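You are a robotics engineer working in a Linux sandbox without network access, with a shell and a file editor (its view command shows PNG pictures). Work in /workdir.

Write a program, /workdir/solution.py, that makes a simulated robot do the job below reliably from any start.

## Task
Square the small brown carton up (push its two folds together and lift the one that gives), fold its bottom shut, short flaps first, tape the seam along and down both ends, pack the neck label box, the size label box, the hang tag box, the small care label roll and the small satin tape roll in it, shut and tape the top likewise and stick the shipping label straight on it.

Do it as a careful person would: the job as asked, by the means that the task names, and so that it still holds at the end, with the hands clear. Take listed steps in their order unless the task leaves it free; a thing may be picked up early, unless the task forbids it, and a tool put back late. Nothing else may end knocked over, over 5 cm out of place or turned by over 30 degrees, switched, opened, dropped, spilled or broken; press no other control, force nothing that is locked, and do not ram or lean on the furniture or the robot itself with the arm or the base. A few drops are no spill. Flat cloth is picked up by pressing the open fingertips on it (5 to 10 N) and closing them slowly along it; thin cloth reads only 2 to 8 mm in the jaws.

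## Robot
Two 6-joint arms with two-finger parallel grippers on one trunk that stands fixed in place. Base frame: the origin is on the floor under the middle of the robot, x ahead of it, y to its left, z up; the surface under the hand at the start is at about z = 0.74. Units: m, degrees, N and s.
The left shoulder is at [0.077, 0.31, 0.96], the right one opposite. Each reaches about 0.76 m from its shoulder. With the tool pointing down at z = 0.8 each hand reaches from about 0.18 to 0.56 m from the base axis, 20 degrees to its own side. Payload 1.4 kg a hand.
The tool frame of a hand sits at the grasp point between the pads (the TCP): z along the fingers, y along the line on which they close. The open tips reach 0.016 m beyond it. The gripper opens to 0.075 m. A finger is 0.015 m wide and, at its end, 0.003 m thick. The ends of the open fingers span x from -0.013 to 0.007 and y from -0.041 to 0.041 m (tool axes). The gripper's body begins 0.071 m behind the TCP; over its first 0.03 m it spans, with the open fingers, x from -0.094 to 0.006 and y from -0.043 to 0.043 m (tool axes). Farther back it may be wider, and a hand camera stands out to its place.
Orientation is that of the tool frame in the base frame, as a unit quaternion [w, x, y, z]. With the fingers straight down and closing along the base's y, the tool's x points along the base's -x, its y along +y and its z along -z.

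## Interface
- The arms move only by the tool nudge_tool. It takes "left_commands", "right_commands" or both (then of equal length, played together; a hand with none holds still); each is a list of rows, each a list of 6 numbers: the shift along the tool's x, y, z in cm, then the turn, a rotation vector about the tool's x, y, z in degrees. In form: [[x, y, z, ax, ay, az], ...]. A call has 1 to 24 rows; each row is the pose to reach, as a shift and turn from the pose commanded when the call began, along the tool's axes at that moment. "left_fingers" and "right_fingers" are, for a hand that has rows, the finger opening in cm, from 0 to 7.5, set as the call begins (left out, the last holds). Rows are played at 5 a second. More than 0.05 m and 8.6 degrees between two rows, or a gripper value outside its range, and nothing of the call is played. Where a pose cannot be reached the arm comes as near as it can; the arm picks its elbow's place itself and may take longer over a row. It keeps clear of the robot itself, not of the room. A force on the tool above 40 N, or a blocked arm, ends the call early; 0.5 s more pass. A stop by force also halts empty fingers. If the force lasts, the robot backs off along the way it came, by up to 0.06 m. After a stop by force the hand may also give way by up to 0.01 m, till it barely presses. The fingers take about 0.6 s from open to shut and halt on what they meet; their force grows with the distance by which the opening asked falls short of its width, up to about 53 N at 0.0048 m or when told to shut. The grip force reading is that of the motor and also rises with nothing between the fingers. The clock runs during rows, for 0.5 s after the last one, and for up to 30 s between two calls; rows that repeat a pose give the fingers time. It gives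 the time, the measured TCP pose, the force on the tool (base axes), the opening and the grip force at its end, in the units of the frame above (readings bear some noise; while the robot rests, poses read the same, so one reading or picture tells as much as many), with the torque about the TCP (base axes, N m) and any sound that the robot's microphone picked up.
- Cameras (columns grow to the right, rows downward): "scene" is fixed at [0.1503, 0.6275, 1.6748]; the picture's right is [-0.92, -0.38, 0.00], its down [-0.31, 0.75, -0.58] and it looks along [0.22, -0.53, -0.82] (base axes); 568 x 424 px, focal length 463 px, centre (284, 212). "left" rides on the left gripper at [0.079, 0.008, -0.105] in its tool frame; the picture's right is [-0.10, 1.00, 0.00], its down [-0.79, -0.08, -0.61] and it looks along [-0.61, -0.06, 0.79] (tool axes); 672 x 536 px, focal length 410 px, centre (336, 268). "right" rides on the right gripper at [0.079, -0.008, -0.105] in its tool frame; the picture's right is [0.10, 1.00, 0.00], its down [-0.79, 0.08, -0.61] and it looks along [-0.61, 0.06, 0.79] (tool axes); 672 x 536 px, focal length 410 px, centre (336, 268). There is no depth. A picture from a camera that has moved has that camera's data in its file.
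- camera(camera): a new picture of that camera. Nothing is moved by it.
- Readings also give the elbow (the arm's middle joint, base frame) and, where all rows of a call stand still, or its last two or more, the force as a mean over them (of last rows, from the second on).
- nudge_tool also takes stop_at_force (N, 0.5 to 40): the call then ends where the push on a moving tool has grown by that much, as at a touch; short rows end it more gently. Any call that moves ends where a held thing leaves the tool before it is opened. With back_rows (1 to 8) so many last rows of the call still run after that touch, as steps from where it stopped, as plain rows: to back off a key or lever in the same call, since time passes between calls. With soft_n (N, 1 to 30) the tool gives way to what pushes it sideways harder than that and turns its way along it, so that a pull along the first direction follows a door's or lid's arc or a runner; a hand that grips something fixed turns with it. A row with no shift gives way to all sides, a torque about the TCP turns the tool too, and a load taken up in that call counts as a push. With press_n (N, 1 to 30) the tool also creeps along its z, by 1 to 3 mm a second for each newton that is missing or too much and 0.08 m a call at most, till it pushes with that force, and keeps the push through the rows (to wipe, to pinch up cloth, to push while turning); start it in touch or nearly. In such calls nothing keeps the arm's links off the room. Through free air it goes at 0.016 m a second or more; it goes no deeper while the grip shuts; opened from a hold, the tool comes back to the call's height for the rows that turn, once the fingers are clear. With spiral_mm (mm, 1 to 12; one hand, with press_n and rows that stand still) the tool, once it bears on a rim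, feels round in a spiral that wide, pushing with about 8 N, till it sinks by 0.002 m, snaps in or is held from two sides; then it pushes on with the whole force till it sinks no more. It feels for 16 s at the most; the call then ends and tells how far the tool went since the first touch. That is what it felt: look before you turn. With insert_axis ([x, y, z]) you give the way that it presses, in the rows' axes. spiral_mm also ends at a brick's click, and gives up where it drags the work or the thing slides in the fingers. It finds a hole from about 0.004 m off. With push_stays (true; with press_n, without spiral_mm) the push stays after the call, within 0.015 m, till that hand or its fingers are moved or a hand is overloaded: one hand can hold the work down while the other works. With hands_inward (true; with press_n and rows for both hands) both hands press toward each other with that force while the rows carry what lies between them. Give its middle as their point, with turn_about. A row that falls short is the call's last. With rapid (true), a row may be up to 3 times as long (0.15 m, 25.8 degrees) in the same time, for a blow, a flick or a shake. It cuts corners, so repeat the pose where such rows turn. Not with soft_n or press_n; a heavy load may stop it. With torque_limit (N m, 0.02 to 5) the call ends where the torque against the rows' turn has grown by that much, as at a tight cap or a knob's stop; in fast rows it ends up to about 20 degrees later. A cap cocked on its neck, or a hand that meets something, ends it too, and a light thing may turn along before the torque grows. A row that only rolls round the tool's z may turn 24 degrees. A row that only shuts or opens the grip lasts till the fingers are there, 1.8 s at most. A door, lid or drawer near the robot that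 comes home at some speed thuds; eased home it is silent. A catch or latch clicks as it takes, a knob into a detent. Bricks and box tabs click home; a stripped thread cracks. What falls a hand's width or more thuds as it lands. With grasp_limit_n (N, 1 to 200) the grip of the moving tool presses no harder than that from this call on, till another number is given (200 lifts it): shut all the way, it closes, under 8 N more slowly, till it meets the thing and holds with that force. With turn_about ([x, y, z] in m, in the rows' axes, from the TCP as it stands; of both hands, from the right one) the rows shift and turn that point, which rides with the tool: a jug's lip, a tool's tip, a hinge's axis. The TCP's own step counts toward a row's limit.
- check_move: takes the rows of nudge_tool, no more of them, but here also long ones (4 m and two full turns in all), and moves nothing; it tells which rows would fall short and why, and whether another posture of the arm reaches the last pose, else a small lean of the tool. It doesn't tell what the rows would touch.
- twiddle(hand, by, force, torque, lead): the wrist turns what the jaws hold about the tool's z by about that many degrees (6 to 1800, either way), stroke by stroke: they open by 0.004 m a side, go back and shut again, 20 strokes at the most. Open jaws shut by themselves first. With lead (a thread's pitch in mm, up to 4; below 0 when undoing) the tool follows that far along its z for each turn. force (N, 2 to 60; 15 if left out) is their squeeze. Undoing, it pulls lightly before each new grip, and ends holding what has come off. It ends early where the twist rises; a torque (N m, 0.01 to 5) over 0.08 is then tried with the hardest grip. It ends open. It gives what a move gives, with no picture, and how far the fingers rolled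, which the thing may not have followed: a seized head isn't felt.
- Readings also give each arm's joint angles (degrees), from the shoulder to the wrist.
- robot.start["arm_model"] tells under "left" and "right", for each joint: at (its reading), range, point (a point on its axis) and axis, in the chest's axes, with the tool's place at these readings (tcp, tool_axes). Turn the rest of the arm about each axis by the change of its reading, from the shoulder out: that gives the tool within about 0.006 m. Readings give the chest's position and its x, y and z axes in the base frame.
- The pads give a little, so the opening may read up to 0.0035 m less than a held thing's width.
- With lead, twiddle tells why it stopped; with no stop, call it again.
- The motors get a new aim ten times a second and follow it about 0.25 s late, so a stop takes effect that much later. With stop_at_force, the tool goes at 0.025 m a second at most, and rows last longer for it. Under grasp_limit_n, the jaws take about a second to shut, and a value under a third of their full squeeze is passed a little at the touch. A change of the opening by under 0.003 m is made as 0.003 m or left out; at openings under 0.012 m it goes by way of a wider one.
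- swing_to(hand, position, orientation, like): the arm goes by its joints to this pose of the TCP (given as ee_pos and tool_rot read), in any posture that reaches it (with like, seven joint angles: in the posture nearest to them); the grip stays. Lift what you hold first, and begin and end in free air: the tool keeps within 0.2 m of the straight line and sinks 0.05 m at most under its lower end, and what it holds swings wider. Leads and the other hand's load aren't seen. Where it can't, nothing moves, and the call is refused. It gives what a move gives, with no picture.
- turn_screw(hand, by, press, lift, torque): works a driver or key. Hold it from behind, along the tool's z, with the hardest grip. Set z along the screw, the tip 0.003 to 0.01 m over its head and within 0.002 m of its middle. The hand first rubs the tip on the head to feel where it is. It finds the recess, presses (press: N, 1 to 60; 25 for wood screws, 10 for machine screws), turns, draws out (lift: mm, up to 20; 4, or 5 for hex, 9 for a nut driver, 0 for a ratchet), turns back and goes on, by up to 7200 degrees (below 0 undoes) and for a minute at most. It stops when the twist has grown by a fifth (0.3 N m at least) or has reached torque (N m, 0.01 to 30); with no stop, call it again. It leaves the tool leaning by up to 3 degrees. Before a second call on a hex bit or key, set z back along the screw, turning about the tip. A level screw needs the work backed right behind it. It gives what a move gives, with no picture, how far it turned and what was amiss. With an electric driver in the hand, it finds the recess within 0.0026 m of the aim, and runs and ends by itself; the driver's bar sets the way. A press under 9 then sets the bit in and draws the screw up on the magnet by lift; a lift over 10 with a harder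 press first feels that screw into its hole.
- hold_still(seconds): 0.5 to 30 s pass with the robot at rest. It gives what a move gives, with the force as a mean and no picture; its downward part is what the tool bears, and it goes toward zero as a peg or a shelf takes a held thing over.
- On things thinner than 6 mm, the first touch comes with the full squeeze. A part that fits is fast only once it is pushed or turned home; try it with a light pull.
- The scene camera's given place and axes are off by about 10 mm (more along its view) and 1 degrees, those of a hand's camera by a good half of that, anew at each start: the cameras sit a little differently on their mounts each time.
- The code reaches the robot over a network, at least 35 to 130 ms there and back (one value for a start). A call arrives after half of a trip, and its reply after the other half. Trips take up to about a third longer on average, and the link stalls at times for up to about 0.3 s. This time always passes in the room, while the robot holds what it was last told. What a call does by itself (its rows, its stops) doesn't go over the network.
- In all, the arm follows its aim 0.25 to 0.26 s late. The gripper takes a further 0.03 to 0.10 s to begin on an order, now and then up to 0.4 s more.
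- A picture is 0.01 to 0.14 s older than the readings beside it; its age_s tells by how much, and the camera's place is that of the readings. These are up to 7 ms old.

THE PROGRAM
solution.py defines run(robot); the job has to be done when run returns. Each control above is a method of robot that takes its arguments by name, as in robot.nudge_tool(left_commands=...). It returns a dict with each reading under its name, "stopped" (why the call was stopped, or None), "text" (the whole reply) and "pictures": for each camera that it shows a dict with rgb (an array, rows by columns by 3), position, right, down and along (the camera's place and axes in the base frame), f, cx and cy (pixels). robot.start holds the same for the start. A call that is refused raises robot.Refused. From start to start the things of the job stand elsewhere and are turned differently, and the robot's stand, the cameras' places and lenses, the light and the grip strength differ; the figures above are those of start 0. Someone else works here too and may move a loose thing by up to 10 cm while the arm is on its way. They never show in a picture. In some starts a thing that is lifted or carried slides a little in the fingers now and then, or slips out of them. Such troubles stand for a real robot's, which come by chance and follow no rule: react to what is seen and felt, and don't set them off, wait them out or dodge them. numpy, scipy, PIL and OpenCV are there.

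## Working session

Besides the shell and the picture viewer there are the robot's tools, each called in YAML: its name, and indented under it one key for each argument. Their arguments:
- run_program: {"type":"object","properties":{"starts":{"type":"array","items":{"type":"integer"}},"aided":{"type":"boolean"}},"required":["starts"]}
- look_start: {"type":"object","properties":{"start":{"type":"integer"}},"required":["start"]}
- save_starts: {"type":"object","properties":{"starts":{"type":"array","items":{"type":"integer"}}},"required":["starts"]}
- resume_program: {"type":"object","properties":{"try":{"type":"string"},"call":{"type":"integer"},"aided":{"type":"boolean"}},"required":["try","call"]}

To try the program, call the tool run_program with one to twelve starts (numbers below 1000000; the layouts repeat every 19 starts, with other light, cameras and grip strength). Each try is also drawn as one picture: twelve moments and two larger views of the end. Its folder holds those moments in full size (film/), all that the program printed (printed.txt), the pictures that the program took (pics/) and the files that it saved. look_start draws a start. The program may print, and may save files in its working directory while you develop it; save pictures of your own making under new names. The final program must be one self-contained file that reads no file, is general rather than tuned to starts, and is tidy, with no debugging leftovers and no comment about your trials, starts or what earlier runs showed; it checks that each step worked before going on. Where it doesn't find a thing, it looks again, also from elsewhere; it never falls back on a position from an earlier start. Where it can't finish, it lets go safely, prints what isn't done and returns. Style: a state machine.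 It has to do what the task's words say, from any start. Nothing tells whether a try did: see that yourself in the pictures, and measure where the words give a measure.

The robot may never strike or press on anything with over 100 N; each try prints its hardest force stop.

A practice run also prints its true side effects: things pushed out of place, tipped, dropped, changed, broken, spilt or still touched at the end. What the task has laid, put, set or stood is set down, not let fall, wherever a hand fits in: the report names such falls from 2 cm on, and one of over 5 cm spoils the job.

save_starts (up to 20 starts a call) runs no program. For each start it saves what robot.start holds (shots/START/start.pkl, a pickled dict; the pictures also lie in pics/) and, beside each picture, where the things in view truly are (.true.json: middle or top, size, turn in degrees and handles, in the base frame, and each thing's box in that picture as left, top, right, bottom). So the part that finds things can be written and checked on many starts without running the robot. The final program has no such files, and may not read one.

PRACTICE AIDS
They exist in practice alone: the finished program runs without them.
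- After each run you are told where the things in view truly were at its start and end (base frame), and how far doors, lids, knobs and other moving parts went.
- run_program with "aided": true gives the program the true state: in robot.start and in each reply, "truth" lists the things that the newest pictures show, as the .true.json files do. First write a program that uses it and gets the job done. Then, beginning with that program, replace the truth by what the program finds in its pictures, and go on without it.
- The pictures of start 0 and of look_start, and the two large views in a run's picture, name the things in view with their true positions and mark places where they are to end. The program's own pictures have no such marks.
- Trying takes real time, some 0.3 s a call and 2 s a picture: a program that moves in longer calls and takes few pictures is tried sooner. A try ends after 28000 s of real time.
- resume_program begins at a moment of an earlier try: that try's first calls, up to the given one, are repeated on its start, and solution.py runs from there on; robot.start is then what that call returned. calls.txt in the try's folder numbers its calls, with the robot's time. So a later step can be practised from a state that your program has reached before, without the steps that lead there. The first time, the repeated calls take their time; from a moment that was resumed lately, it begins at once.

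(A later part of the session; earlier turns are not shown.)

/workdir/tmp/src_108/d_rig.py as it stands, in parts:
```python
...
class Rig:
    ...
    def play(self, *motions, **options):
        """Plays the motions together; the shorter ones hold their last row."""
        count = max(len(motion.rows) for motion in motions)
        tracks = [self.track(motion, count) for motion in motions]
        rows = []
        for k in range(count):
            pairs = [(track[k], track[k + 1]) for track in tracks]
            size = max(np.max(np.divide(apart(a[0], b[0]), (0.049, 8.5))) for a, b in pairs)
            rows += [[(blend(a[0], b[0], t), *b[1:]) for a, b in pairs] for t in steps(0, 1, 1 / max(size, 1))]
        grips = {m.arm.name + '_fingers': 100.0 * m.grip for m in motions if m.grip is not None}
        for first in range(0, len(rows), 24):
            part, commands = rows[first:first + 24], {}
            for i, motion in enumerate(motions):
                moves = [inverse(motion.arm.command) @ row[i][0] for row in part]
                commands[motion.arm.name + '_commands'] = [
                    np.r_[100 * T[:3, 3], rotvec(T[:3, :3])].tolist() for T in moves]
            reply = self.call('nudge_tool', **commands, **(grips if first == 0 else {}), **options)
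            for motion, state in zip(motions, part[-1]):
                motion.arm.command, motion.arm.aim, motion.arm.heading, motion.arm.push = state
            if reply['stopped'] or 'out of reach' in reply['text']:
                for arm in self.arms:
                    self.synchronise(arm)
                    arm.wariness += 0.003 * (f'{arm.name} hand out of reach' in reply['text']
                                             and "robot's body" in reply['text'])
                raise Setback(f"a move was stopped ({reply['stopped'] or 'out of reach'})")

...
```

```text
truly, at the start (base frame, m): small brown carton middle [0.42, -0.015, 0.742], turned -90.0 degrees; neck label box middle [0.3, 0.376, 0.757], turned -133.0 degrees; small brown carton inside top [0.375, -0.015, 0.818], turned -90.0 degrees; size label box middle [0.315, 0.215, 0.755], turned 57.0 degrees; hang tag box middle [0.492, 0.145, 0.758], turned -1.0 degrees; small care label roll middle [0.595, 0.227, 0.756], turned 124.0 degrees; small satin tape roll middle [0.611, -0.019, 0.756], turned -65.0 degrees; shipping label middle [0.583, -0.345, 0.815], turned -90.0 degrees; small brown carton back bottom flap middle [0.331, -0.165, 0.751], turned to 0.0 degrees (shut 90.0, open 0.0); small brown carton front bottom flap middle [0.331, -0.015, 0.742], turned to 0.0 degrees (shut 90.0, open 0.0); small brown carton left bottom flap middle [0.335, 0.02, 0.748], turned to 0.0 degrees (shut 90.0, open 0.0); small brown carton back wall middle [0.42, -0.165, 0.751], turned to 178.0 degrees (shut 90.0, open 0.0); small brown carton left wall middle [0.42, 0.02, 0.748], turned to 2.0 degrees (shut 90.0, open 0.0); small brown carton back top flap middle [0.509, -0.165, 0.751], turned to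 0.0 degrees (shut 90.0, open 0.0); small brown carton front top flap middle [0.509, -0.015, 0.742], turned to 0.0 degrees (shut 90.0, open 0.0); small brown carton left top flap middle [0.505, 0.02, 0.748], turned to 0.0 degrees (shut 90.0, open 0.0)
truly, at the end (base frame, m): small brown carton middle [0.473, 0.002, 0.792], turned -95.0 degrees; neck label box middle [0.395, -0.057, 0.764], turned 88.0 degrees; size label box middle [0.394, -0.064, 0.796], turned -93.0 degrees; hang tag box middle [0.407, 0.047, 0.765], turned -96.0 degrees; small care label roll middle [0.595, 0.227, 0.756], turned 124.0 degrees; small satin tape roll middle [0.611, -0.019, 0.756], turned -65.0 degrees; shipping label middle [0.583, -0.345, 0.815], turned -90.0 degrees; red tape gun middle [0.443, -0.481, 0.769], turned 2.0 degrees; small brown carton left top flap middle [0.406, 0.118, 0.877], turned to -0.8 degrees (shut 90.0, open 0.0); small brown carton right top flap middle [0.387, -0.105, 0.877], turned to 0.8 degrees (shut 90.0, open 0.0); small brown carton left wall middle [0.405, 0.118, 0.792], turned to 88.5 degrees (shut 90.0, open 0.0); small brown carton right wall middle [0.387, -0.105, 0.792], turned to 88.5 degrees (shut 90.0, open 0.0); label feeder middle [0.616, -0.345, 0.777], turned -90.0 degrees; small brown carton back top flap middle [0.32, 0.011, 0.881], turned to 0.4 degrees (shut 90.0, open 0.0); small brown carton right bottom flap middle [0.389, -0.067, 0.746], turned to 89.8 degrees (shut 90.0, open 0.0)
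truly, parts that move: small brown carton back bottom flap turns from 90 (shut) to 0 (open) degrees: 0 at the start, -13.2 to 90.3 on the way, 89.9 at the end; small brown carton front bottom flap turns from 90 (shut) to 0 (open) degrees: 0 at the start, 0 to 90.3 on the way, 90.1 at the end; small brown carton left bottom flap turns from 90 (shut) to 0 (open) degrees: 0 at the start, -0.5 to 104.3 on the way, 89.8 at the end; small brown carton back wall turns from 90 (shut) to 0 (open) degrees: 178 at the start, 45 to 178 on the way, 91.5 at the end; small brown carton left wall turns from 90 (shut) to 0 (open) degrees: 2 at the start, 2 to 135 on the way, 88.5 at the end; small brown carton back top flap turns from 90 (shut) to 0 (open) degrees: 0 at the start, -0.1 to 2.3 on the way, 0.4 at the end; small brown carton front top flap turns from 90 (shut) to 0 (open) degrees: 0 at the start, -2.5 to 1.8 on the way, -0.3 at the end; small brown carton left top flap turns from 90 (shut) to 0 (open) degrees: 0 at the start, -1 to 0 on the way, -0.8 at the end
clear_space: the hang tag box is not where it was
clear_space: a move was stopped (stopped in row 5 (left hand): the held thing left the tool; the commanded pose is now the measured one)
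run_tape: the tape broke on the way
run_tape: the tape broke on the way
pack: a move was stopped (out of reach)
pack: the hang tag box was not found
pack: the hang tag box was not found
pack: the hang tag box was not found
pack: the hang tag box was not found
pack: the hang tag box was not found
Not done: goods packed; top shut and taped; label stuck on

start 156: the program ran to its end; ended at 1059 s after 547 calls; force stops 0; side effects: none; picture: runs/108_start156/film.png
truly, at the start (base frame, m): small brown carton middle [0.296, 0.101, 0.742], turned -68.0 degrees; neck label box middle [0.181, 0.462, 0.757], turned 92.0 degrees; small brown carton inside top [0.254, 0.085, 0.818], turned -68.0 degrees; size label box middle [0.303, 0.369, 0.755], turned -107.0 degrees; hang tag box middle [0.455, 0.343, 0.758], turned -160.0 degrees; small care label roll middle [0.424, 0.496, 0.756], turned 71.0 degrees; small satin tape roll middle [0.554, 0.179, 0.756], turned 5.0 degrees; shipping label middle [0.551, -0.241, 0.815], turned -111.0 degrees; small brown carton front bottom flap middle [0.213, 0.068, 0.742], turned to 0.0 degrees (shut 90.0, open 0.0); small brown carton left bottom flap middle [0.204, 0.103, 0.748], turned to 0.0 degrees (shut 90.0, open 0.0); small brown carton left wall middle [0.283, 0.134, 0.748], turned to 2.0 degrees (shut 90.0, open 0.0); small brown carton back bottom flap middle [0.268, -0.071, 0.751], turned to 0.0 degrees (shut 90.0, open 0.0); small brown carton back wall middle [0.351, -0.038, 0.751], turned to 178.0 degrees (shut 90.0, open 0.0); small brown carton front top flap middle [0.379, 0.134, 0.742], turned to 0.0 degrees (shut 90.0, open 0.0); small brown carton left top flap middle [0.362, 0.165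, 0.748], turned to 0.0 degrees (shut 90.0, open 0.0); small brown carton back top flap middle [0.434, -0.006, 0.751], turned to 0.0 degrees (shut 90.0, open 0.0)
truly, at the end (base frame, m): small brown carton middle [0.479, 0.024, 0.792], turned -99.0 degrees; shipping label middle [0.445, 0.026, 0.845], turned -11.0 degrees; red tape gun middle [0.332, -0.397, 0.769], turned -8.0 degrees; small brown carton left wall middle [0.42, 0.143, 0.792], turned to 87.4 degrees (shut 90.0, open 0.0); small brown carton left top flap middle [0.416, 0.106, 0.839], turned to 89.9 degrees (shut 90.0, open 0.0); label feeder middle [0.582, -0.253, 0.777], turned -111.0 degrees; small brown carton right wall middle [0.384, -0.077, 0.792], turned to 87.4 degrees (shut 90.0, open 0.0); small brown carton back top flap middle [0.364, 0.036, 0.843], turned to 90.0 degrees (shut 90.0, open 0.0); small brown carton right top flap middle [0.389, -0.039, 0.839], turned to 89.9 degrees (shut 90.0, open 0.0); small brown carton back wall middle [0.326, 0.042, 0.792], turned to 92.6 degrees (shut 90.0, open 0.0); small brown carton front top flap middle [0.441, 0.03, 0.843], turned to 90.3 degrees (shut 90.0, open 0.0)
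truly, parts that move: small brown carton front bottom flap turns from 90 (shut) to 0 (open) degrees: 0 at the start, 0 to 90.3 on the way, 90 at the end; small brown carton left bottom flap turns from 90 (shut) to 0 (open) degrees: 0 at the start, -0.2 to 106 on the way, 89.7 at the end; small brown carton left wall turns from 90 (shut) to 0 (open) degrees: 2 at the start, 2 to 135 on the way, 87.4 at the end; small brown carton back bottom flap turns from 90 (shut) to 0 (open) degrees: 0 at the start, -13.5 to 90.3 on the way, 90 at the end; small brown carton back wall turns from 90 (shut) to 0 (open) degrees: 178 at the start, 45 to 178 on the way, 92.6 at the end; small brown carton front top flap turns from 90 (shut) to 0 (open) degrees: 0 at the start, -1 to 90.3 on the way, 90.3 at the end; small brown carton left top flap turns from 90 (shut) to 0 (open) degrees: 0 at the start, -1.5 to 106.1 on the way, 89.9 at the end; small brown carton back top flap turns from 90 (shut) to 0 (open) degrees: 0 at the start, -0.2 to 90.3 on the way, 90 at the end
clear_space: a move was stopped (stopped in row 1 (left hand): the held thing left the tool; the commanded pose is now the measured one)
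pack: a move was stopped (stopped in row 4 (left hand): the held thing left the tool; the commanded pose is now the measured one)
pack: the size label box is not where it was
The job is done.

start 157: the program ran to its end; ended at 796 s after 442 calls; force stops 0; side effects: ship carton back bottom is still touched; picture: runs/108_start157/film.png
truly, at the start (base frame, m): small brown carton middle [0.444, -0.13, 0.742], turned -74.0 degrees; neck label box middle [0.505, 0.1, 0.757], turned 74.0 degrees; small brown carton inside top [0.401, -0.142, 0.818], turned -74.0 degrees; size label box middle [0.597, 0.041, 0.755], turned -98.0 degrees; hang tag box middle [0.528, 0.247, 0.758], turned 2.0 degrees; small care label roll middle [0.397, 0.094, 0.756], turned -67.0 degrees; small satin tape roll middle [0.359, 0.185, 0.756], turned -109.0 degrees; shipping label middle [0.627, -0.404, 0.815], turned -117.0 degrees; small brown carton front bottom flap middle [0.358, -0.154, 0.742], turned to 0.0 degrees (shut 90.0, open 0.0); small brown carton left bottom flap middle [0.353, -0.119, 0.748], turned to 0.0 degrees (shut 90.0, open 0.0); small brown carton back bottom flap middle [0.399, -0.298, 0.751], turned to 0.0 degrees (shut 90.0, open 0.0); small brown carton left wall middle [0.435, -0.096, 0.748], turned to 2.0 degrees (shut 90.0, open 0.0); small brown carton back wall middle [0.484, -0.274, 0.751], turned to 178.0 degrees (shut 90.0, open 0.0); small brown carton left top flap middle [0.516, -0.073, 0.748], turned to 0.0 degrees (shut 90.0, open 0.0); small brown carton front top flap middle [0.53, -0.106, 0.742], turned to 0.0 degrees (shut 90.0, open 0.0); small brown carton back top flap middle [0.57, -0.25, 0.751], turned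 to 0.0 degrees (shut 90.0, open 0.0)
truly, at the end (base frame, m): small brown carton middle [0.261, 0.015, 0.735], turned -90.0 degrees; size label box middle [0.407, -0.061, 0.762], turned -91.0 degrees; hang tag box middle [0.541, 0.287, 0.758], turned -61.0 degrees; small care label roll middle [0.386, 0.324, 0.756], turned -31.0 degrees; shipping label middle [0.627, -0.404, 0.815], turned -117.0 degrees; small brown carton left top flap middle [0.314, 0.124, 0.836], turned to -0.9 degrees (shut 90.0, open 0.0); small brown carton right top flap middle [0.314, -0.101, 0.836], turned to -1.3 degrees (shut 90.0, open 0.0); small brown carton left wall middle [0.234, 0.123, 0.807], turned to 87.6 degrees (shut 90.0, open 0.0); red tape gun middle [0.49, -0.598, 0.769], turned -9.0 degrees; label feeder middle [0.656, -0.419, 0.777], turned -117.0 degrees; small brown carton back top flap middle [0.291, 0.009, 0.91], turned to -0.9 degrees (shut 90.0, open 0.0); small brown carton back wall middle [0.207, 0.009, 0.879], turned to 92.4 degrees (shut 90.0, open 0.0)
truly, parts that move: small brown carton front bottom flap turns from 90 (shut) to 0 (open) degrees: 0 at the start, 0 to 90.3 on the way, 90.1 at the end; small brown carton left bottom flap turns from 90 (shut) to 0 (open) degrees: 0 at the start, -0.5 to 105.4 on the way, 89.7 at the end; small brown carton back bottom flap turns from 90 (shut) to 0 (open) degrees: 0 at the start, -13.1 to 90.3 on the way, 89.5 at the end; small brown carton left wall turns from 90 (shut) to 0 (open) degrees: 2 at the start, 2 to 135 on the way, 87.6 at the end; small brown carton back wall turns from 90 (shut) to 0 (open) degrees: 178 at the start, 45 to 178 on the way, 92.4 at the end; small brown carton left top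 flap turns from 90 (shut) to 0 (open) degrees: 0 at the start, -1.3 to 0 on the way, -0.9 at the end; small brown carton front top flap turns from 90 (shut) to 0 (open) degrees: 0 at the start, -10.2 to 1.8 on the way, -1.5 at the end; small brown carton back top flap turns from 90 (shut) to 0 (open) degrees: 0 at the start, -1 to 5.5 on the way, -0.9 at the end
review_turn: the carton does not look as it should
review_turn: the carton does not look as it should
review_turn: the carton does not look as it should
review_turn: the carton does not look as it should
review_turn: the carton does not look as it should
review_turn: the carton does not look as it should
Not done: goods packed; top shut and taped; label stuck on

start 158: the program ran to its end; ended at 1412 s after 737 calls; force stops 0; side effects: none; picture: runs/108_start158/film.png
truly, at the start (base frame, m): small brown carton middle [0.339, 0.008, 0.742], turned -123.0 degrees; neck label box middle [0.41, 0.203, 0.757], turned -78.0 degrees; small brown carton inside top [0.302, 0.033, 0.818], turned -123.0 degrees; size label box middle [0.212, 0.432, 0.755], turned -60.0 degrees; hang tag box middle [0.427, 0.453, 0.758], turned -14.0 degrees; small care label roll middle [0.389, 0.331, 0.756], turned -14.0 degrees; small satin tape roll middle [0.252, 0.277, 0.756], turned 135.0 degrees; shipping label middle [0.502, -0.223, 0.815], turned -92.0 degrees; small brown carton front bottom flap middle [0.265, 0.057, 0.742], turned to 0.0 degrees (shut 90.0, open 0.0); small brown carton left bottom flap middle [0.287, 0.084, 0.748], turned to 0.0 degrees (shut 90.0, open 0.0); small brown carton left wall middle [0.359, 0.038, 0.748], turned to 2.0 degrees (shut 90.0, open 0.0);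 small brown carton back bottom flap middle [0.183, -0.069, 0.751], turned to 0.0 degrees (shut 90.0, open 0.0); small brown carton back wall middle [0.258, -0.117, 0.751], turned to 178.0 degrees (shut 90.0, open 0.0); small brown carton front top flap middle [0.414, -0.04, 0.742], turned to 0.0 degrees (shut 90.0, open 0.0); small brown carton left top flap middle [0.43, -0.008, 0.748], turned to 0.0 degrees (shut 90.0, open 0.0); small brown carton back top flap middle [0.332, -0.166, 0.751], turned to 0.0 degrees (shut 90.0, open 0.0)
truly, at the end (base frame, m): small brown carton middle [0.475, 0.053, 0.792], turned -81.0 degrees; shipping label middle [0.431, 0.052, 0.845], turned 8.0 degrees; red tape gun middle [0.332, -0.422, 0.769], turned -10.0 degrees; small brown carton left wall middle [0.383, 0.149, 0.792], turned to 87.4 degrees (shut 90.0, open 0.0); small brown carton left top flap middle [0.39, 0.112, 0.839], turned to 89.8 degrees (shut 90.0, open 0.0); label feeder middle [0.535, -0.224, 0.777], turned -92.0 degrees; small brown carton right wall middle [0.416, -0.072, 0.792], turned to 87.4 degrees (shut 90.0, open 0.0); small brown carton back top flap middle [0.362, 0.03, 0.843], turned to 89.9 degrees (shut 90.0, open 0.0); small brown carton front top flap middle [0.437, 0.048, 0.843], turned to 90.1 degrees (shut 90.0, open 0.0); small brown carton right top flap middle [0.409, -0.035, 0.839], turned to 89.8 degrees (shut 90.0, open 0.0); small brown carton back wall middle [0.324, 0.024, 0.792], turned to 92.6 degrees (shut 90.0, open 0.0)
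truly, parts that move: small brown carton front bottom flap turns from 90 (shut) to 0 (open) degrees: 0 at the start, 0 to 90.3 on the way, 90 at the end; small brown carton left bottom flap turns from 90 (shut) to 0 (open) degrees: 0 at the start, -0.6 to 106.1 on the way, 89.7 at the end; small brown carton left wall turns from 90 (shut) to 0 (open) degrees: 2 at the start, 2 to 135 on the way, 87.4 at the end; small brown carton back bottom flap turns from 90 (shut) to 0 (open) degrees: 0 at the start, -14 to 90.3 on the way, 90 at the end; small brown carton back wall turns from 90 (shut) to 0 (open) degrees: 178 at the start, 45 to 178 on the way, 92.6 at the end; small brown carton front top flap turns from 90 (shut) to 0 (open) degrees: 0 at the start, -1.3 to 90.3 on the way, 90.1 at the end; small brown carton left top flap turns from 90 (shut) to 0 (open) degrees: 0 at the start, -1.3 to 107.6 on the way, 89.8 at the end; small brown carton back top flap turns from 90 (shut) to 0 (open) degrees: 0 at the start, -0.1 to 90.3 on the way, 89.9 at the end
square_up: the fold did not give
pack: the size label box is not where it was
run_tape: the tape broke on the way
run_tape: the tape broke on the way
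The job is done.

start 159: the program ran to its end; ended at 1049 s after 576 calls; force stops 0; side effects: none; picture: runs/108_start159/film.png
truly, at the start (base frame, m): small brown carton middle [0.335, -0.003, 0.742], turned -87.0 degrees; neck label box middle [0.322, 0.181, 0.757], turned -19.0 degrees; small brown carton inside top [0.29, -0.006, 0.818], turned -87.0 degrees; size label box middle [0.365, 0.431, 0.755], turned -167.0 degrees; hang tag box middle [0.584, 0.002, 0.758], turned -90.0 degrees; small care label roll middle [0.416, 0.265, 0.756], turned -94.0 degrees; small satin tape roll middle [0.654, 0.303, 0.756], turned -13.0 degrees; shipping label middle [0.668, -0.317, 0.815], turned -88.0 degrees; small brown carton front bottom flap middle [0.246, -0.008, 0.742], turned to 0.0 degrees (shut 90.0, open 0.0); small brown carton left bottom flap middle [0.248, 0.027, 0.748], turned to 0.0 degrees (shut 90.0, open 0.0); small brown carton back bottom flap middle [0.254, -0.158, 0.751], turned to 0.0 degrees (shut 90.0, open 0.0); small brown carton left wall middle [0.333, 0.032, 0.748], turned to 2.0 degrees (shut 90.0, open 0.0); small brown carton back wall middle [0.343, -0.153, 0.751], turned to 178.0 degrees (shut 90.0, open 0.0); small brown carton front top flap middle [0.423, 0.001, 0.742], turned to 0.0 degrees (shut 90.0, open 0.0); small brown carton left top flap middle [0.418, 0.036, 0.748], turned to 0.0 degrees (shut 90.0, open 0.0); small brown carton back top flap middle [0.431, -0.148, 0.751], turned to 0.0 degrees (shut 90.0, open 0.0)
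truly, at the end (base frame, m): small brown carton middle [0.491, 0.041, 0.792], turned -44.0 degrees; shipping label middle [0.46, 0.009, 0.845], turned 45.0 degrees; red tape gun middle [0.432, -0.449, 0.769], turned 11.0 degrees; small brown carton left wall middle [0.359, 0.062, 0.792], turned to 87.7 degrees (shut 90.0, open 0.0); small brown carton back wall middle [0.388, -0.073, 0.792], turned to 92.3 degrees (shut 90.0, open 0.0); small brown carton left top flap middle [0.388, 0.036, 0.839], turned to 89.9 degrees (shut 90.0, open 0.0); small brown carton back top flap middle [0.415, -0.046, 0.843], turned to 90.0 degrees (shut 90.0, open 0.0); small brown carton right top flap middle [0.491, -0.069, 0.839], turned to 89.9 degrees (shut 90.0, open 0.0); small brown carton right wall middle [0.52, -0.095, 0.792], turned to 87.7 degrees (shut 90.0, open 0.0)
truly, parts that move: small brown carton front bottom flap turns from 90 (shut) to 0 (open) degrees: 0 at the start, 0 to 90.3 on the way, 90 at the end; small brown carton left bottom flap turns from 90 (shut) to 0 (open) degrees: 0 at the start, -0.2 to 108.1 on the way, 89.7 at the end; small brown carton back bottom flap turns from 90 (shut) to 0 (open) degrees: 0 at the start, -13.3 to 90.3 on the way, 90 at the end; small brown carton left wall turns from 90 (shut) to 0 (open) degrees: 2 at the start, 2 to 135 on the way, 87.7 at the end; small brown carton back wall turns from 90 (shut) to 0 (open) degrees: 178 at the start, 45 to 178 on the way, 92.3 at the end; small brown carton front top flap turns from 90 (shut) to 0 (open) degrees: 0 at the start, -0.2 to 90.3 on the way, 90.2 at the end; small brown carton left top flap turns from 90 (shut) to 0 (open) degrees: 0 at the start, -1.3 to 107.3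 on the way, 89.9 at the end; small brown carton back top flap turns from 90 (shut) to 0 (open) degrees: 0 at the start, 0 to 90.3 on the way, 90 at the end
fold_near_flap: the near flap did not fold
The job is done.

start 160: the program ran to its end; ended at 1117 s after 580 calls; force stops 0; side effects: none; picture: runs/108_start160/film.png
truly, at the start (base frame, m): small brown carton middle [0.472, -0.066, 0.742], turned -94.0 degrees; neck label box middle [0.448, 0.207, 0.757], turned -88.0 degrees; small brown carton inside top [0.427, -0.062, 0.818], turned -94.0 degrees; size label box middle [0.697, 0.232, 0.755], turned 112.0 degrees; hang tag box middle [0.726, -0.075, 0.758], turned 53.0 degrees; small care label roll middle [0.528, 0.102, 0.756], turned 179.0 degrees; small satin tape roll middle [0.64, 0.057, 0.756], turned 59.0 degrees; shipping label middle [0.786, -0.368, 0.815], turned -92.0 degrees; small brown carton back bottom flap middle [0.372, -0.208, 0.751], turned to 0.0 degrees (shut 90.0, open 0.0); small brown carton front bottom flap middle [0.383, -0.059, 0.742], turned to 0.0 degrees (shut 90.0, open 0.0); small brown carton left bottom flap middle [0.39, -0.024, 0.748], turned to 0.0 degrees (shut 90.0, open 0.0); small brown carton back wall middle [0.46, -0.215, 0.751], turned to 178.0 degrees (shut 90.0, open 0.0); small brown carton left wall middle [0.474, -0.031, 0.748], turned to 2.0 degrees (shut 90.0, open 0.0); small brown carton back top flap middle [0.549, -0.222, 0.751], turned to 0.0 degrees (shut 90.0, open 0.0); small brown carton front top flap middle [0.56, -0.073, 0.742], turned to 0.0 degrees (shut 90.0, open 0.0); small brown carton left top flap middle [0.559, -0.037, 0.748], turned to 0.0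 degrees (shut 90.0, open 0.0)
truly, at the end (base frame, m): small brown carton middle [0.493, 0.041, 0.792], turned -44.0 degrees; shipping label middle [0.467, 0.009, 0.845], turned 46.0 degrees; red tape gun middle [0.578, -0.506, 0.769], turned 9.0 degrees; small brown carton back wall middle [0.39, -0.073, 0.792], turned to 92.2 degrees (shut 90.0, open 0.0); small brown carton left wall middle [0.361, 0.062, 0.792], turned to 87.8 degrees (shut 90.0, open 0.0); small brown carton back top flap middle [0.416, -0.046, 0.843], turned to 90.0 degrees (shut 90.0, open 0.0); small brown carton left top flap middle [0.389, 0.036, 0.839], turned to 89.9 degrees (shut 90.0, open 0.0); small brown carton right top flap middle [0.493, -0.069, 0.839], turned to 89.9 degrees (shut 90.0, open 0.0); small brown carton right wall middle [0.521, -0.094, 0.792], turned to 87.8 degrees (shut 90.0, open 0.0)
truly, parts that move: small brown carton back bottom flap turns from 90 (shut) to 0 (open) degrees: 0 at the start, -13.7 to 90.3 on the way, 90 at the end; small brown carton front bottom flap turns from 90 (shut) to 0 (open) degrees: 0 at the start, -0.6 to 90.3 on the way, 90 at the end; small brown carton left bottom flap turns from 90 (shut) to 0 (open) degrees: 0 at the start, -0.4 to 105.8 on the way, 89.7 at the end; small brown carton back wall turns from 90 (shut) to 0 (open) degrees: 178 at the start, 45 to 178 on the way, 92.2 at the end; small brown carton left wall turns from 90 (shut) to 0 (open) degrees: 2 at the start, 2 to 135 on the way, 87.8 at the end; small brown carton back top flap turns from 90 (shut) to 0 (open) degrees: 0 at the start, -0.3 to 90.3 on the way, 90 at the end; small brown carton front top flap turns from 90 (shut) to 0 (open) degrees: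 0 at the start, -2.3 to 90.3 on the way, 90.3 at the end; small brown carton left top flap turns from 90 (shut) to 0 (open) degrees: 0 at the start, -0.9 to 105.8 on the way, 89.9 at the end
The job is done.
```

```bash
cd /workdir
ls runs/108_start157/pics | grep png | tail -32 | tr '\n' ' '; ls runs/108_start157/film; ls runs/108_start153/pics | grep png | tr '\n' ' '; grep -n "^def threaded" -A28 src/i_handling.py
```

```text
403_left.png 405_left.png 417_left.png 418_right.png 421_left.png 422_right.png 427_left.png 428_right.png 430_left.png 431_right.png 433_right.png 438_left.png 440_left.png 441_right.png 443_left.png 444_right.png 449_left.png 450_right.png 452_left.png 453_right.png 459_left.png 461_left.png 462_right.png 464_left.png 465_right.png 470_left.png 471_right.png 473_left.png 474_right.png 479_right.png 481_right.png 491_right.png 00_0s.png
01_30s.png
02_69s.png
03_102s.png
04_148s.png
05_189s.png
06_267s.png
07_335s.png
08_461s.png
09_574s.png
10_747s.png
11_796s.png
000_left.png 000_right.png 000_scene.png 004_left.png 005_right.png 008_left.png 009_right.png 011_right.png 013_left.png 014_right.png 018_left.png 021_left.png 023_left.png 026_left.png 028_left.png 031_left.png 033_left.png 036_left.png 040_right.png 042_right.png 045_right.png 047_right.png 049_right.png 052_right.png 054_right.png 056_right.png 059_right.png 061_right.png 063_right.png 066_right.png 068_right.png 072_right.png 075_right.png 077_left.png 078_right.png 081_left.png 092_left.png 094_left.png 097_left.png 098_right.png 101_right.png 103_right.png 115_right.png 118_left.png 119_right.png 121_right.png 124_right.png 136_right.png 138_right.png 140_left.png 141_right.png 144_right.png 154_right.png 156_left.png 157_right.png 159_left.png 160_right.png 170_left.png 171_right.png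 187_left.png 188_right.png 198_left.png 199_right.png 213_left.png 214_right.png 216_right.png 218_right.png 228_right.png 238_left.png 260_left.png 269_right.png 271_right.png 275_right.png 279_right.png 283_right.png 285_right.png 313_right.png 315_left.png 316_right.png 318_left.png 320_left.png 322_left.png 324_right.png 326_right.png 328_right.png 336_left.png 337_right.png 349_left.png 350_right.png 352_left.png 354_left.png 355_right.png 357_right.png 360_left.png 371_left.png 372_right.png 374_right.png 376_right.png 378_right.png 388_right.png 390_right.png 392_right.png 394_right.png 396_left.png 406_left.png 407_right.png 409_right.png 412_right.png 417_left.png 418_right.png 420_right.png 425_left.png 426_right.png 428_right.png 433_left.png 434_right.png 436_right.png 441_left.png 442_right.png 445_right.png 450_left.png 451_right.png 453_right.png 459_right.png 461_right.png 471_right.png 276:def threaded(arm, start, width, held, carton):
277-    """Poses from inside the carton up past its standing flaps, each as clear of them as reach allows."""
278-    changes = np.array(list(itertools.product(np.linspace(-1, 1, 5), (-1, 0, 1), np.linspace(-1, 1, 5), (-1, 0, 1))))
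279-    ahead, aside, boxes, poses = carton.toward(EY), carton.toward(EX), carton.boxes()[:8], [start]
280-    shifts = changes[:, :2] @ (0.01 * ahead, 0.004 * aside) + EZ * 0.018
281-    turns = turned(changes[:, 2:] @ (5 * aside, 2 * ahead))
282-    while poses[-1][2, 3] < TABLE + 0.235:
283-        R, p = turns @ poses[-1][:3, :3], poses[-1][:3, 3] + shifts
284-        Q, room = arm.solve(R, p)
285-        gaps = box_gaps(*arm.balls(Q, width, held), boxes).min(1)
286-        merit = (np.minimum(gaps, 0.016) / 0.003 + np.minimum(room, 12) / 2
287-                 + np.minimum(arm.solve(R, p + EZ * 0.04)[1], 12) / 8 - 0.1 * (changes ** 2).sum(1))
288-        poses.append(pose(R[np.argmax(merit)], p[np.argmax(merit)]))
289-    return poses
290-
291-
292-LABEL_FREE, LABEL_ACROSS = 0.083, 0.038
293-
294-
295-@dataclass(frozen=True)
296-class LabelHold:
297-    """The right hand pinching the label's end, turned by slant in its plane, with the camera to one side.
298-
299-    The label slopes down from the fingers, by one angle as it is peeled off and by another as it is laid.
300-    """
301-    slant: float
302-    side: int
303-    peel: float
304-    lay: float
```

View /workdir/runs/108_start157/film.png

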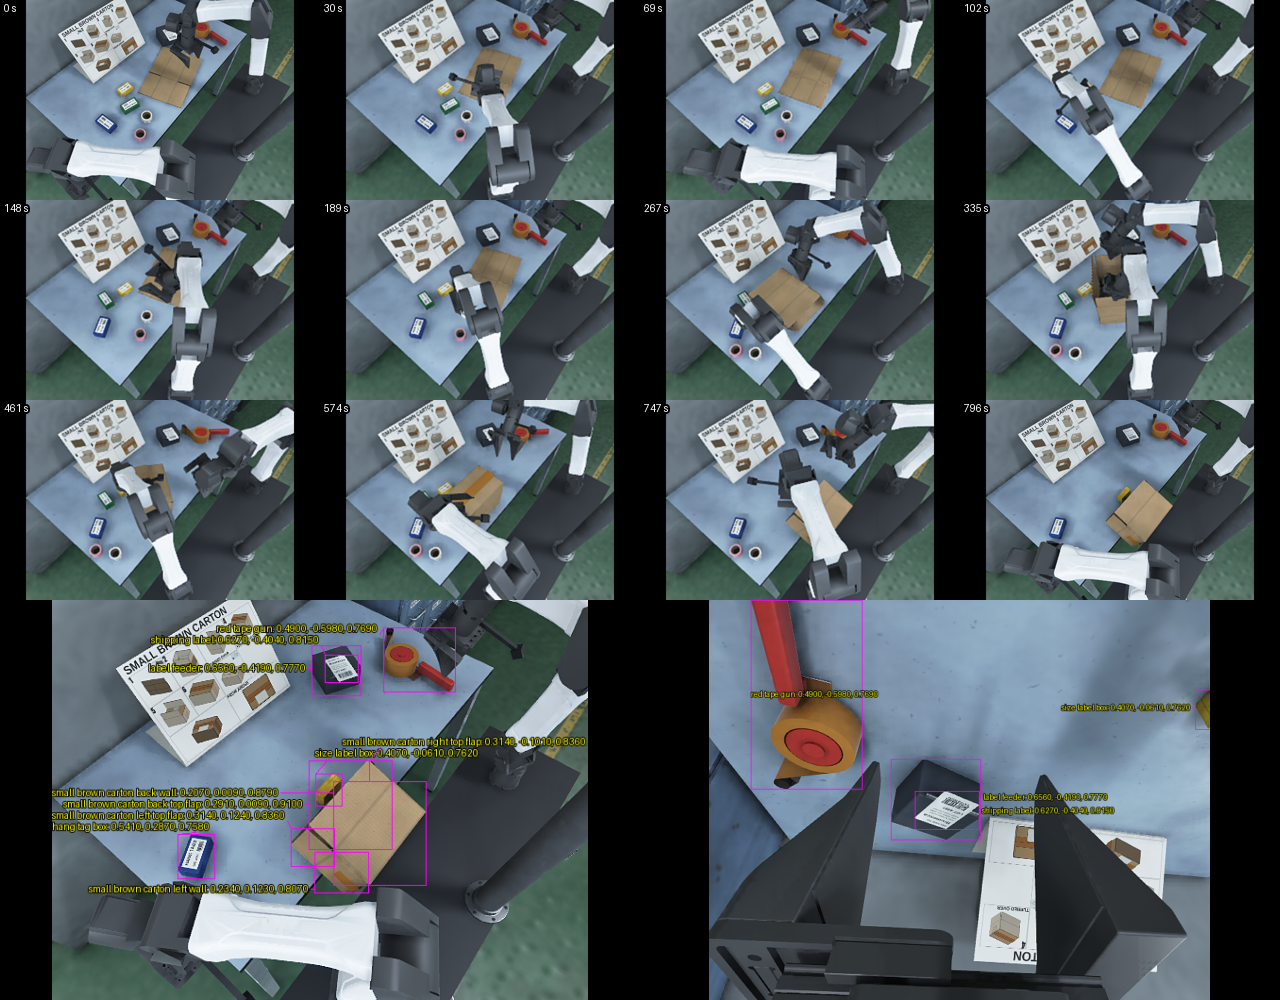

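View /workdir/runs/108_start153/film.png

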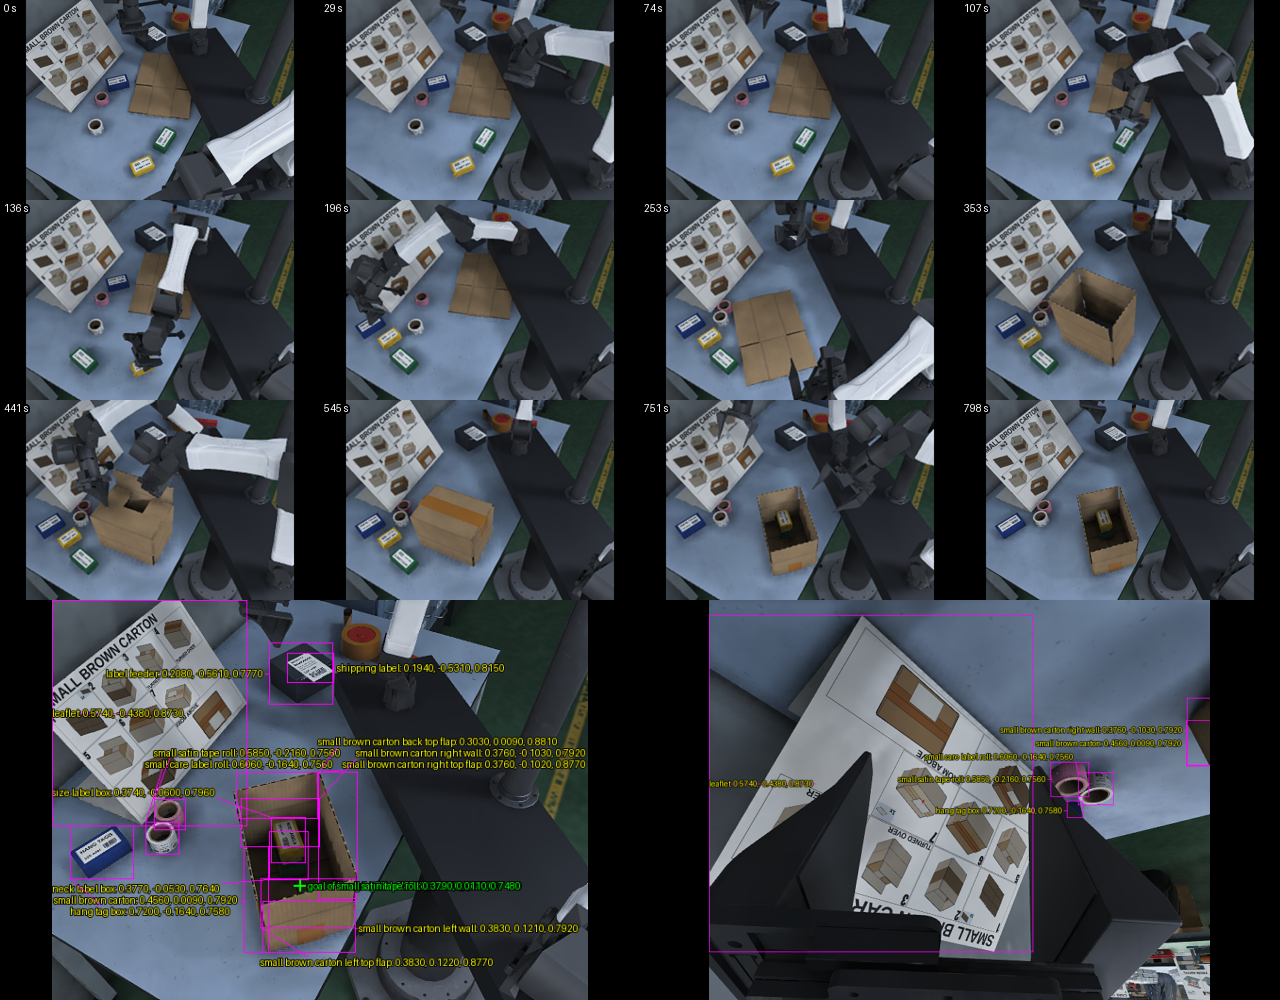

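```bash
cd /workdir; P=runs/108_start157/pics; ls $P | grep png | awk -F_ '$1>300 && $1<430' | tr '\n' ' '; echo; sed -n '372,412p' runs/108_start157/calls.txt | tr '\n' ';' | sed 's/nudge_tool/n/g'; echo; python dev/mont.py tmp/m.png 4 0.55 $(ls $P/*.png | awk -F'[/_]' '$5>=368 && $5<=422' | tail -12); echo; ls runs/108_start155/pics | grep png | awk -F_ '$1>480 && $1<620' | tr '\n' ' '; grep -n "def synchronise" -A14 src/d_rig.py; grep -n "def lag" -B1 -A4 src/b_arm.py; grep -n "def actual" -B1 -A4 src/b_arm.py; sed -n 93,125p src/d_rig.py
```

```text
302_right.png 304_right.png 330_right.png 332_left.png 333_right.png 335_left.png 337_left.png 339_right.png 341_right.png 349_left.png 350_right.png 363_left.png 364_right.png 366_left.png 368_left.png 371_left.png 382_left.png 383_right.png 385_left.png 387_left.png 396_left.png 398_left.png 401_left.png 403_left.png 405_left.png 417_left.png 418_right.png 421_left.png 422_right.png 427_left.png 428_right.png 
372 708.7 s n;373 708.8 s camera;374 708.9 s camera;375 710.7 s n;376 711.9 s n;377 713.1 s n;378 715.3 s n;379 715.4 s camera;380 715.5 s camera;381 718.2 s n;382 718.3 s camera;383 718.4 s camera;384 719.6 s hold_still;385 719.7 s camera;386 721.4 s n;387 722.7 s n;388 723.9 s n;389 726.2 s n;390 726.3 s camera;391 727.5 s hold_still;392 727.6 s camera;393 727.7 s camera;394 730.6 s n;395 730.7 s camera;396 730.8 s camera;397 732.5 s n;398 733.8 s n;399 735.0 s n;400 737.3 s n;401 737.4 s camera;402 737.6 s camera;403 740.4 s n;404 740.5 s camera;405 740.7 s camera;406 742.4 s n;407 743.8 s n;408 745.0 s n;409 747.3 s n;410 747.5 s camera;411 748.6 s hold_still;412 748.7 s camera;

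482_left.png 493_left.png 494_right.png 496_left.png 497_right.png 499_left.png 519_left.png 520_right.png 522_left.png 523_right.png 525_left.png 527_left.png 529_left.png 531_left.png 533_left.png 535_left.png 537_left.png 539_left.png 541_left.png 543_left.png 545_right.png 548_right.png 550_right.png 552_right.png 554_right.png 556_right.png 558_right.png 561_right.png 566_left.png 567_right.png 569_left.png 570_right.png 572_left.png 574_left.png 576_left.png 578_left.png 580_left.png 582_left.png 584_left.png 587_left.png 589_left.png 591_left.png 593_right.png 595_right.png 597_right.png 599_right.png 601_right.png 603_right.png 605_right.png 607_right.png 612_left.png 613_right.png 615_left.png 616_right.png 618_left.png 37:    def synchronise(self, arm, rise=0.0):
38-        """Rows count from the commanded pose, which cannot be read; an absolute move makes it known."""
39-        arm.push = np.zeros(6)
40-        target = raised(arm.nominal(arm.q), rise)
41-        x, y, z, w = Rotation.from_matrix(target[:3, :3]).as_quat()
42-        try:
43-            self.call('swing_to', hand=arm.name, position=target[:3, 3].tolist(),
44-                      orientation=[float(v) for v in (w, x, y, z)])
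45-        except Setback:
46-            target = arm.nominal(arm.q)
47-        arm.command, arm.aim, arm.heading = target, arm.q, np.zeros(6)
48-
49-    def wait(self, seconds):
50-        self.call('hold_still', seconds=seconds)
51-
79-    @property
80:    def lag(self):
81-        """How far the fingertips are from where they are meant to be."""
82-        return apply(self.actual, FINGERTIP) - apply(self.goal, FINGERTIP)
83-
84-    @property
75-    @property
76:    def actual(self):
77-        return self.tool(self.q)
78-
79-    @property
80-    def lag(self):
    def travel(self, goals, boxes, grip=None, rest=0):
        """Takes one or both arms through free air to tool poses or postures."""
        goals = {arm: goal if np.ndim(goal) == 1 else arm.joints(goal)[0] for arm, goal in goals.items()}
        widths = {arm: max(arm.width, grip or 0) if arm in goals else arm.width for arm in self.arms}
        cares = ((0.025, self.table), (0.015, self.table), (0.006, None))
        for care, order in itertools.product(cares, itertools.permutations(goals)):
            rows = self.ways(order, goals, widths, FIXTURES + boxes, care)
            if rows:
                self.play(*(Motion(arm, padded(Q, len(Q) + rest), [ZERO], grip) for arm, Q in rows.items()))
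                return
        raise Setback('no free way was found')

    def ways(self, order, goals, widths, boxes, care):
        """Plans the arms one after the other, then starts the second as early as is safe."""
        bodies, rows = {arm: at_rest(arm) for arm in self.arms}, {}
        for arm in order:
            other = self.other(arm)
            bodies[arm] = Body(arm, goals[arm], widths[arm])
            if other in goals and not rows and bodies[arm].gap_to(bodies[other]) < 0.02:
                return None
            way = Planner(arm, goals[arm], widths[arm], boxes, bodies[other], *care).way()
            if way is None:
                return None
            rows[arm] = paced(arm, way)
        if len(order) == 1:
            return rows
        first, second = order
        for delay in range(0, len(rows[first]) + 3, 2):
            late = [second.aim] * delay + rows[second]
            count = max(len(rows[first]), len(late))
            both = {first: padded(rows[first], count), second: padded(late, count)}
            gaps = Body(first, both[first], widths[first]).gap_to(Body(second, both[second], widths[second]))
            if gaps.min() >= min(0.04, gaps[0] - 0.003, gaps[-1] - 0.003):
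```

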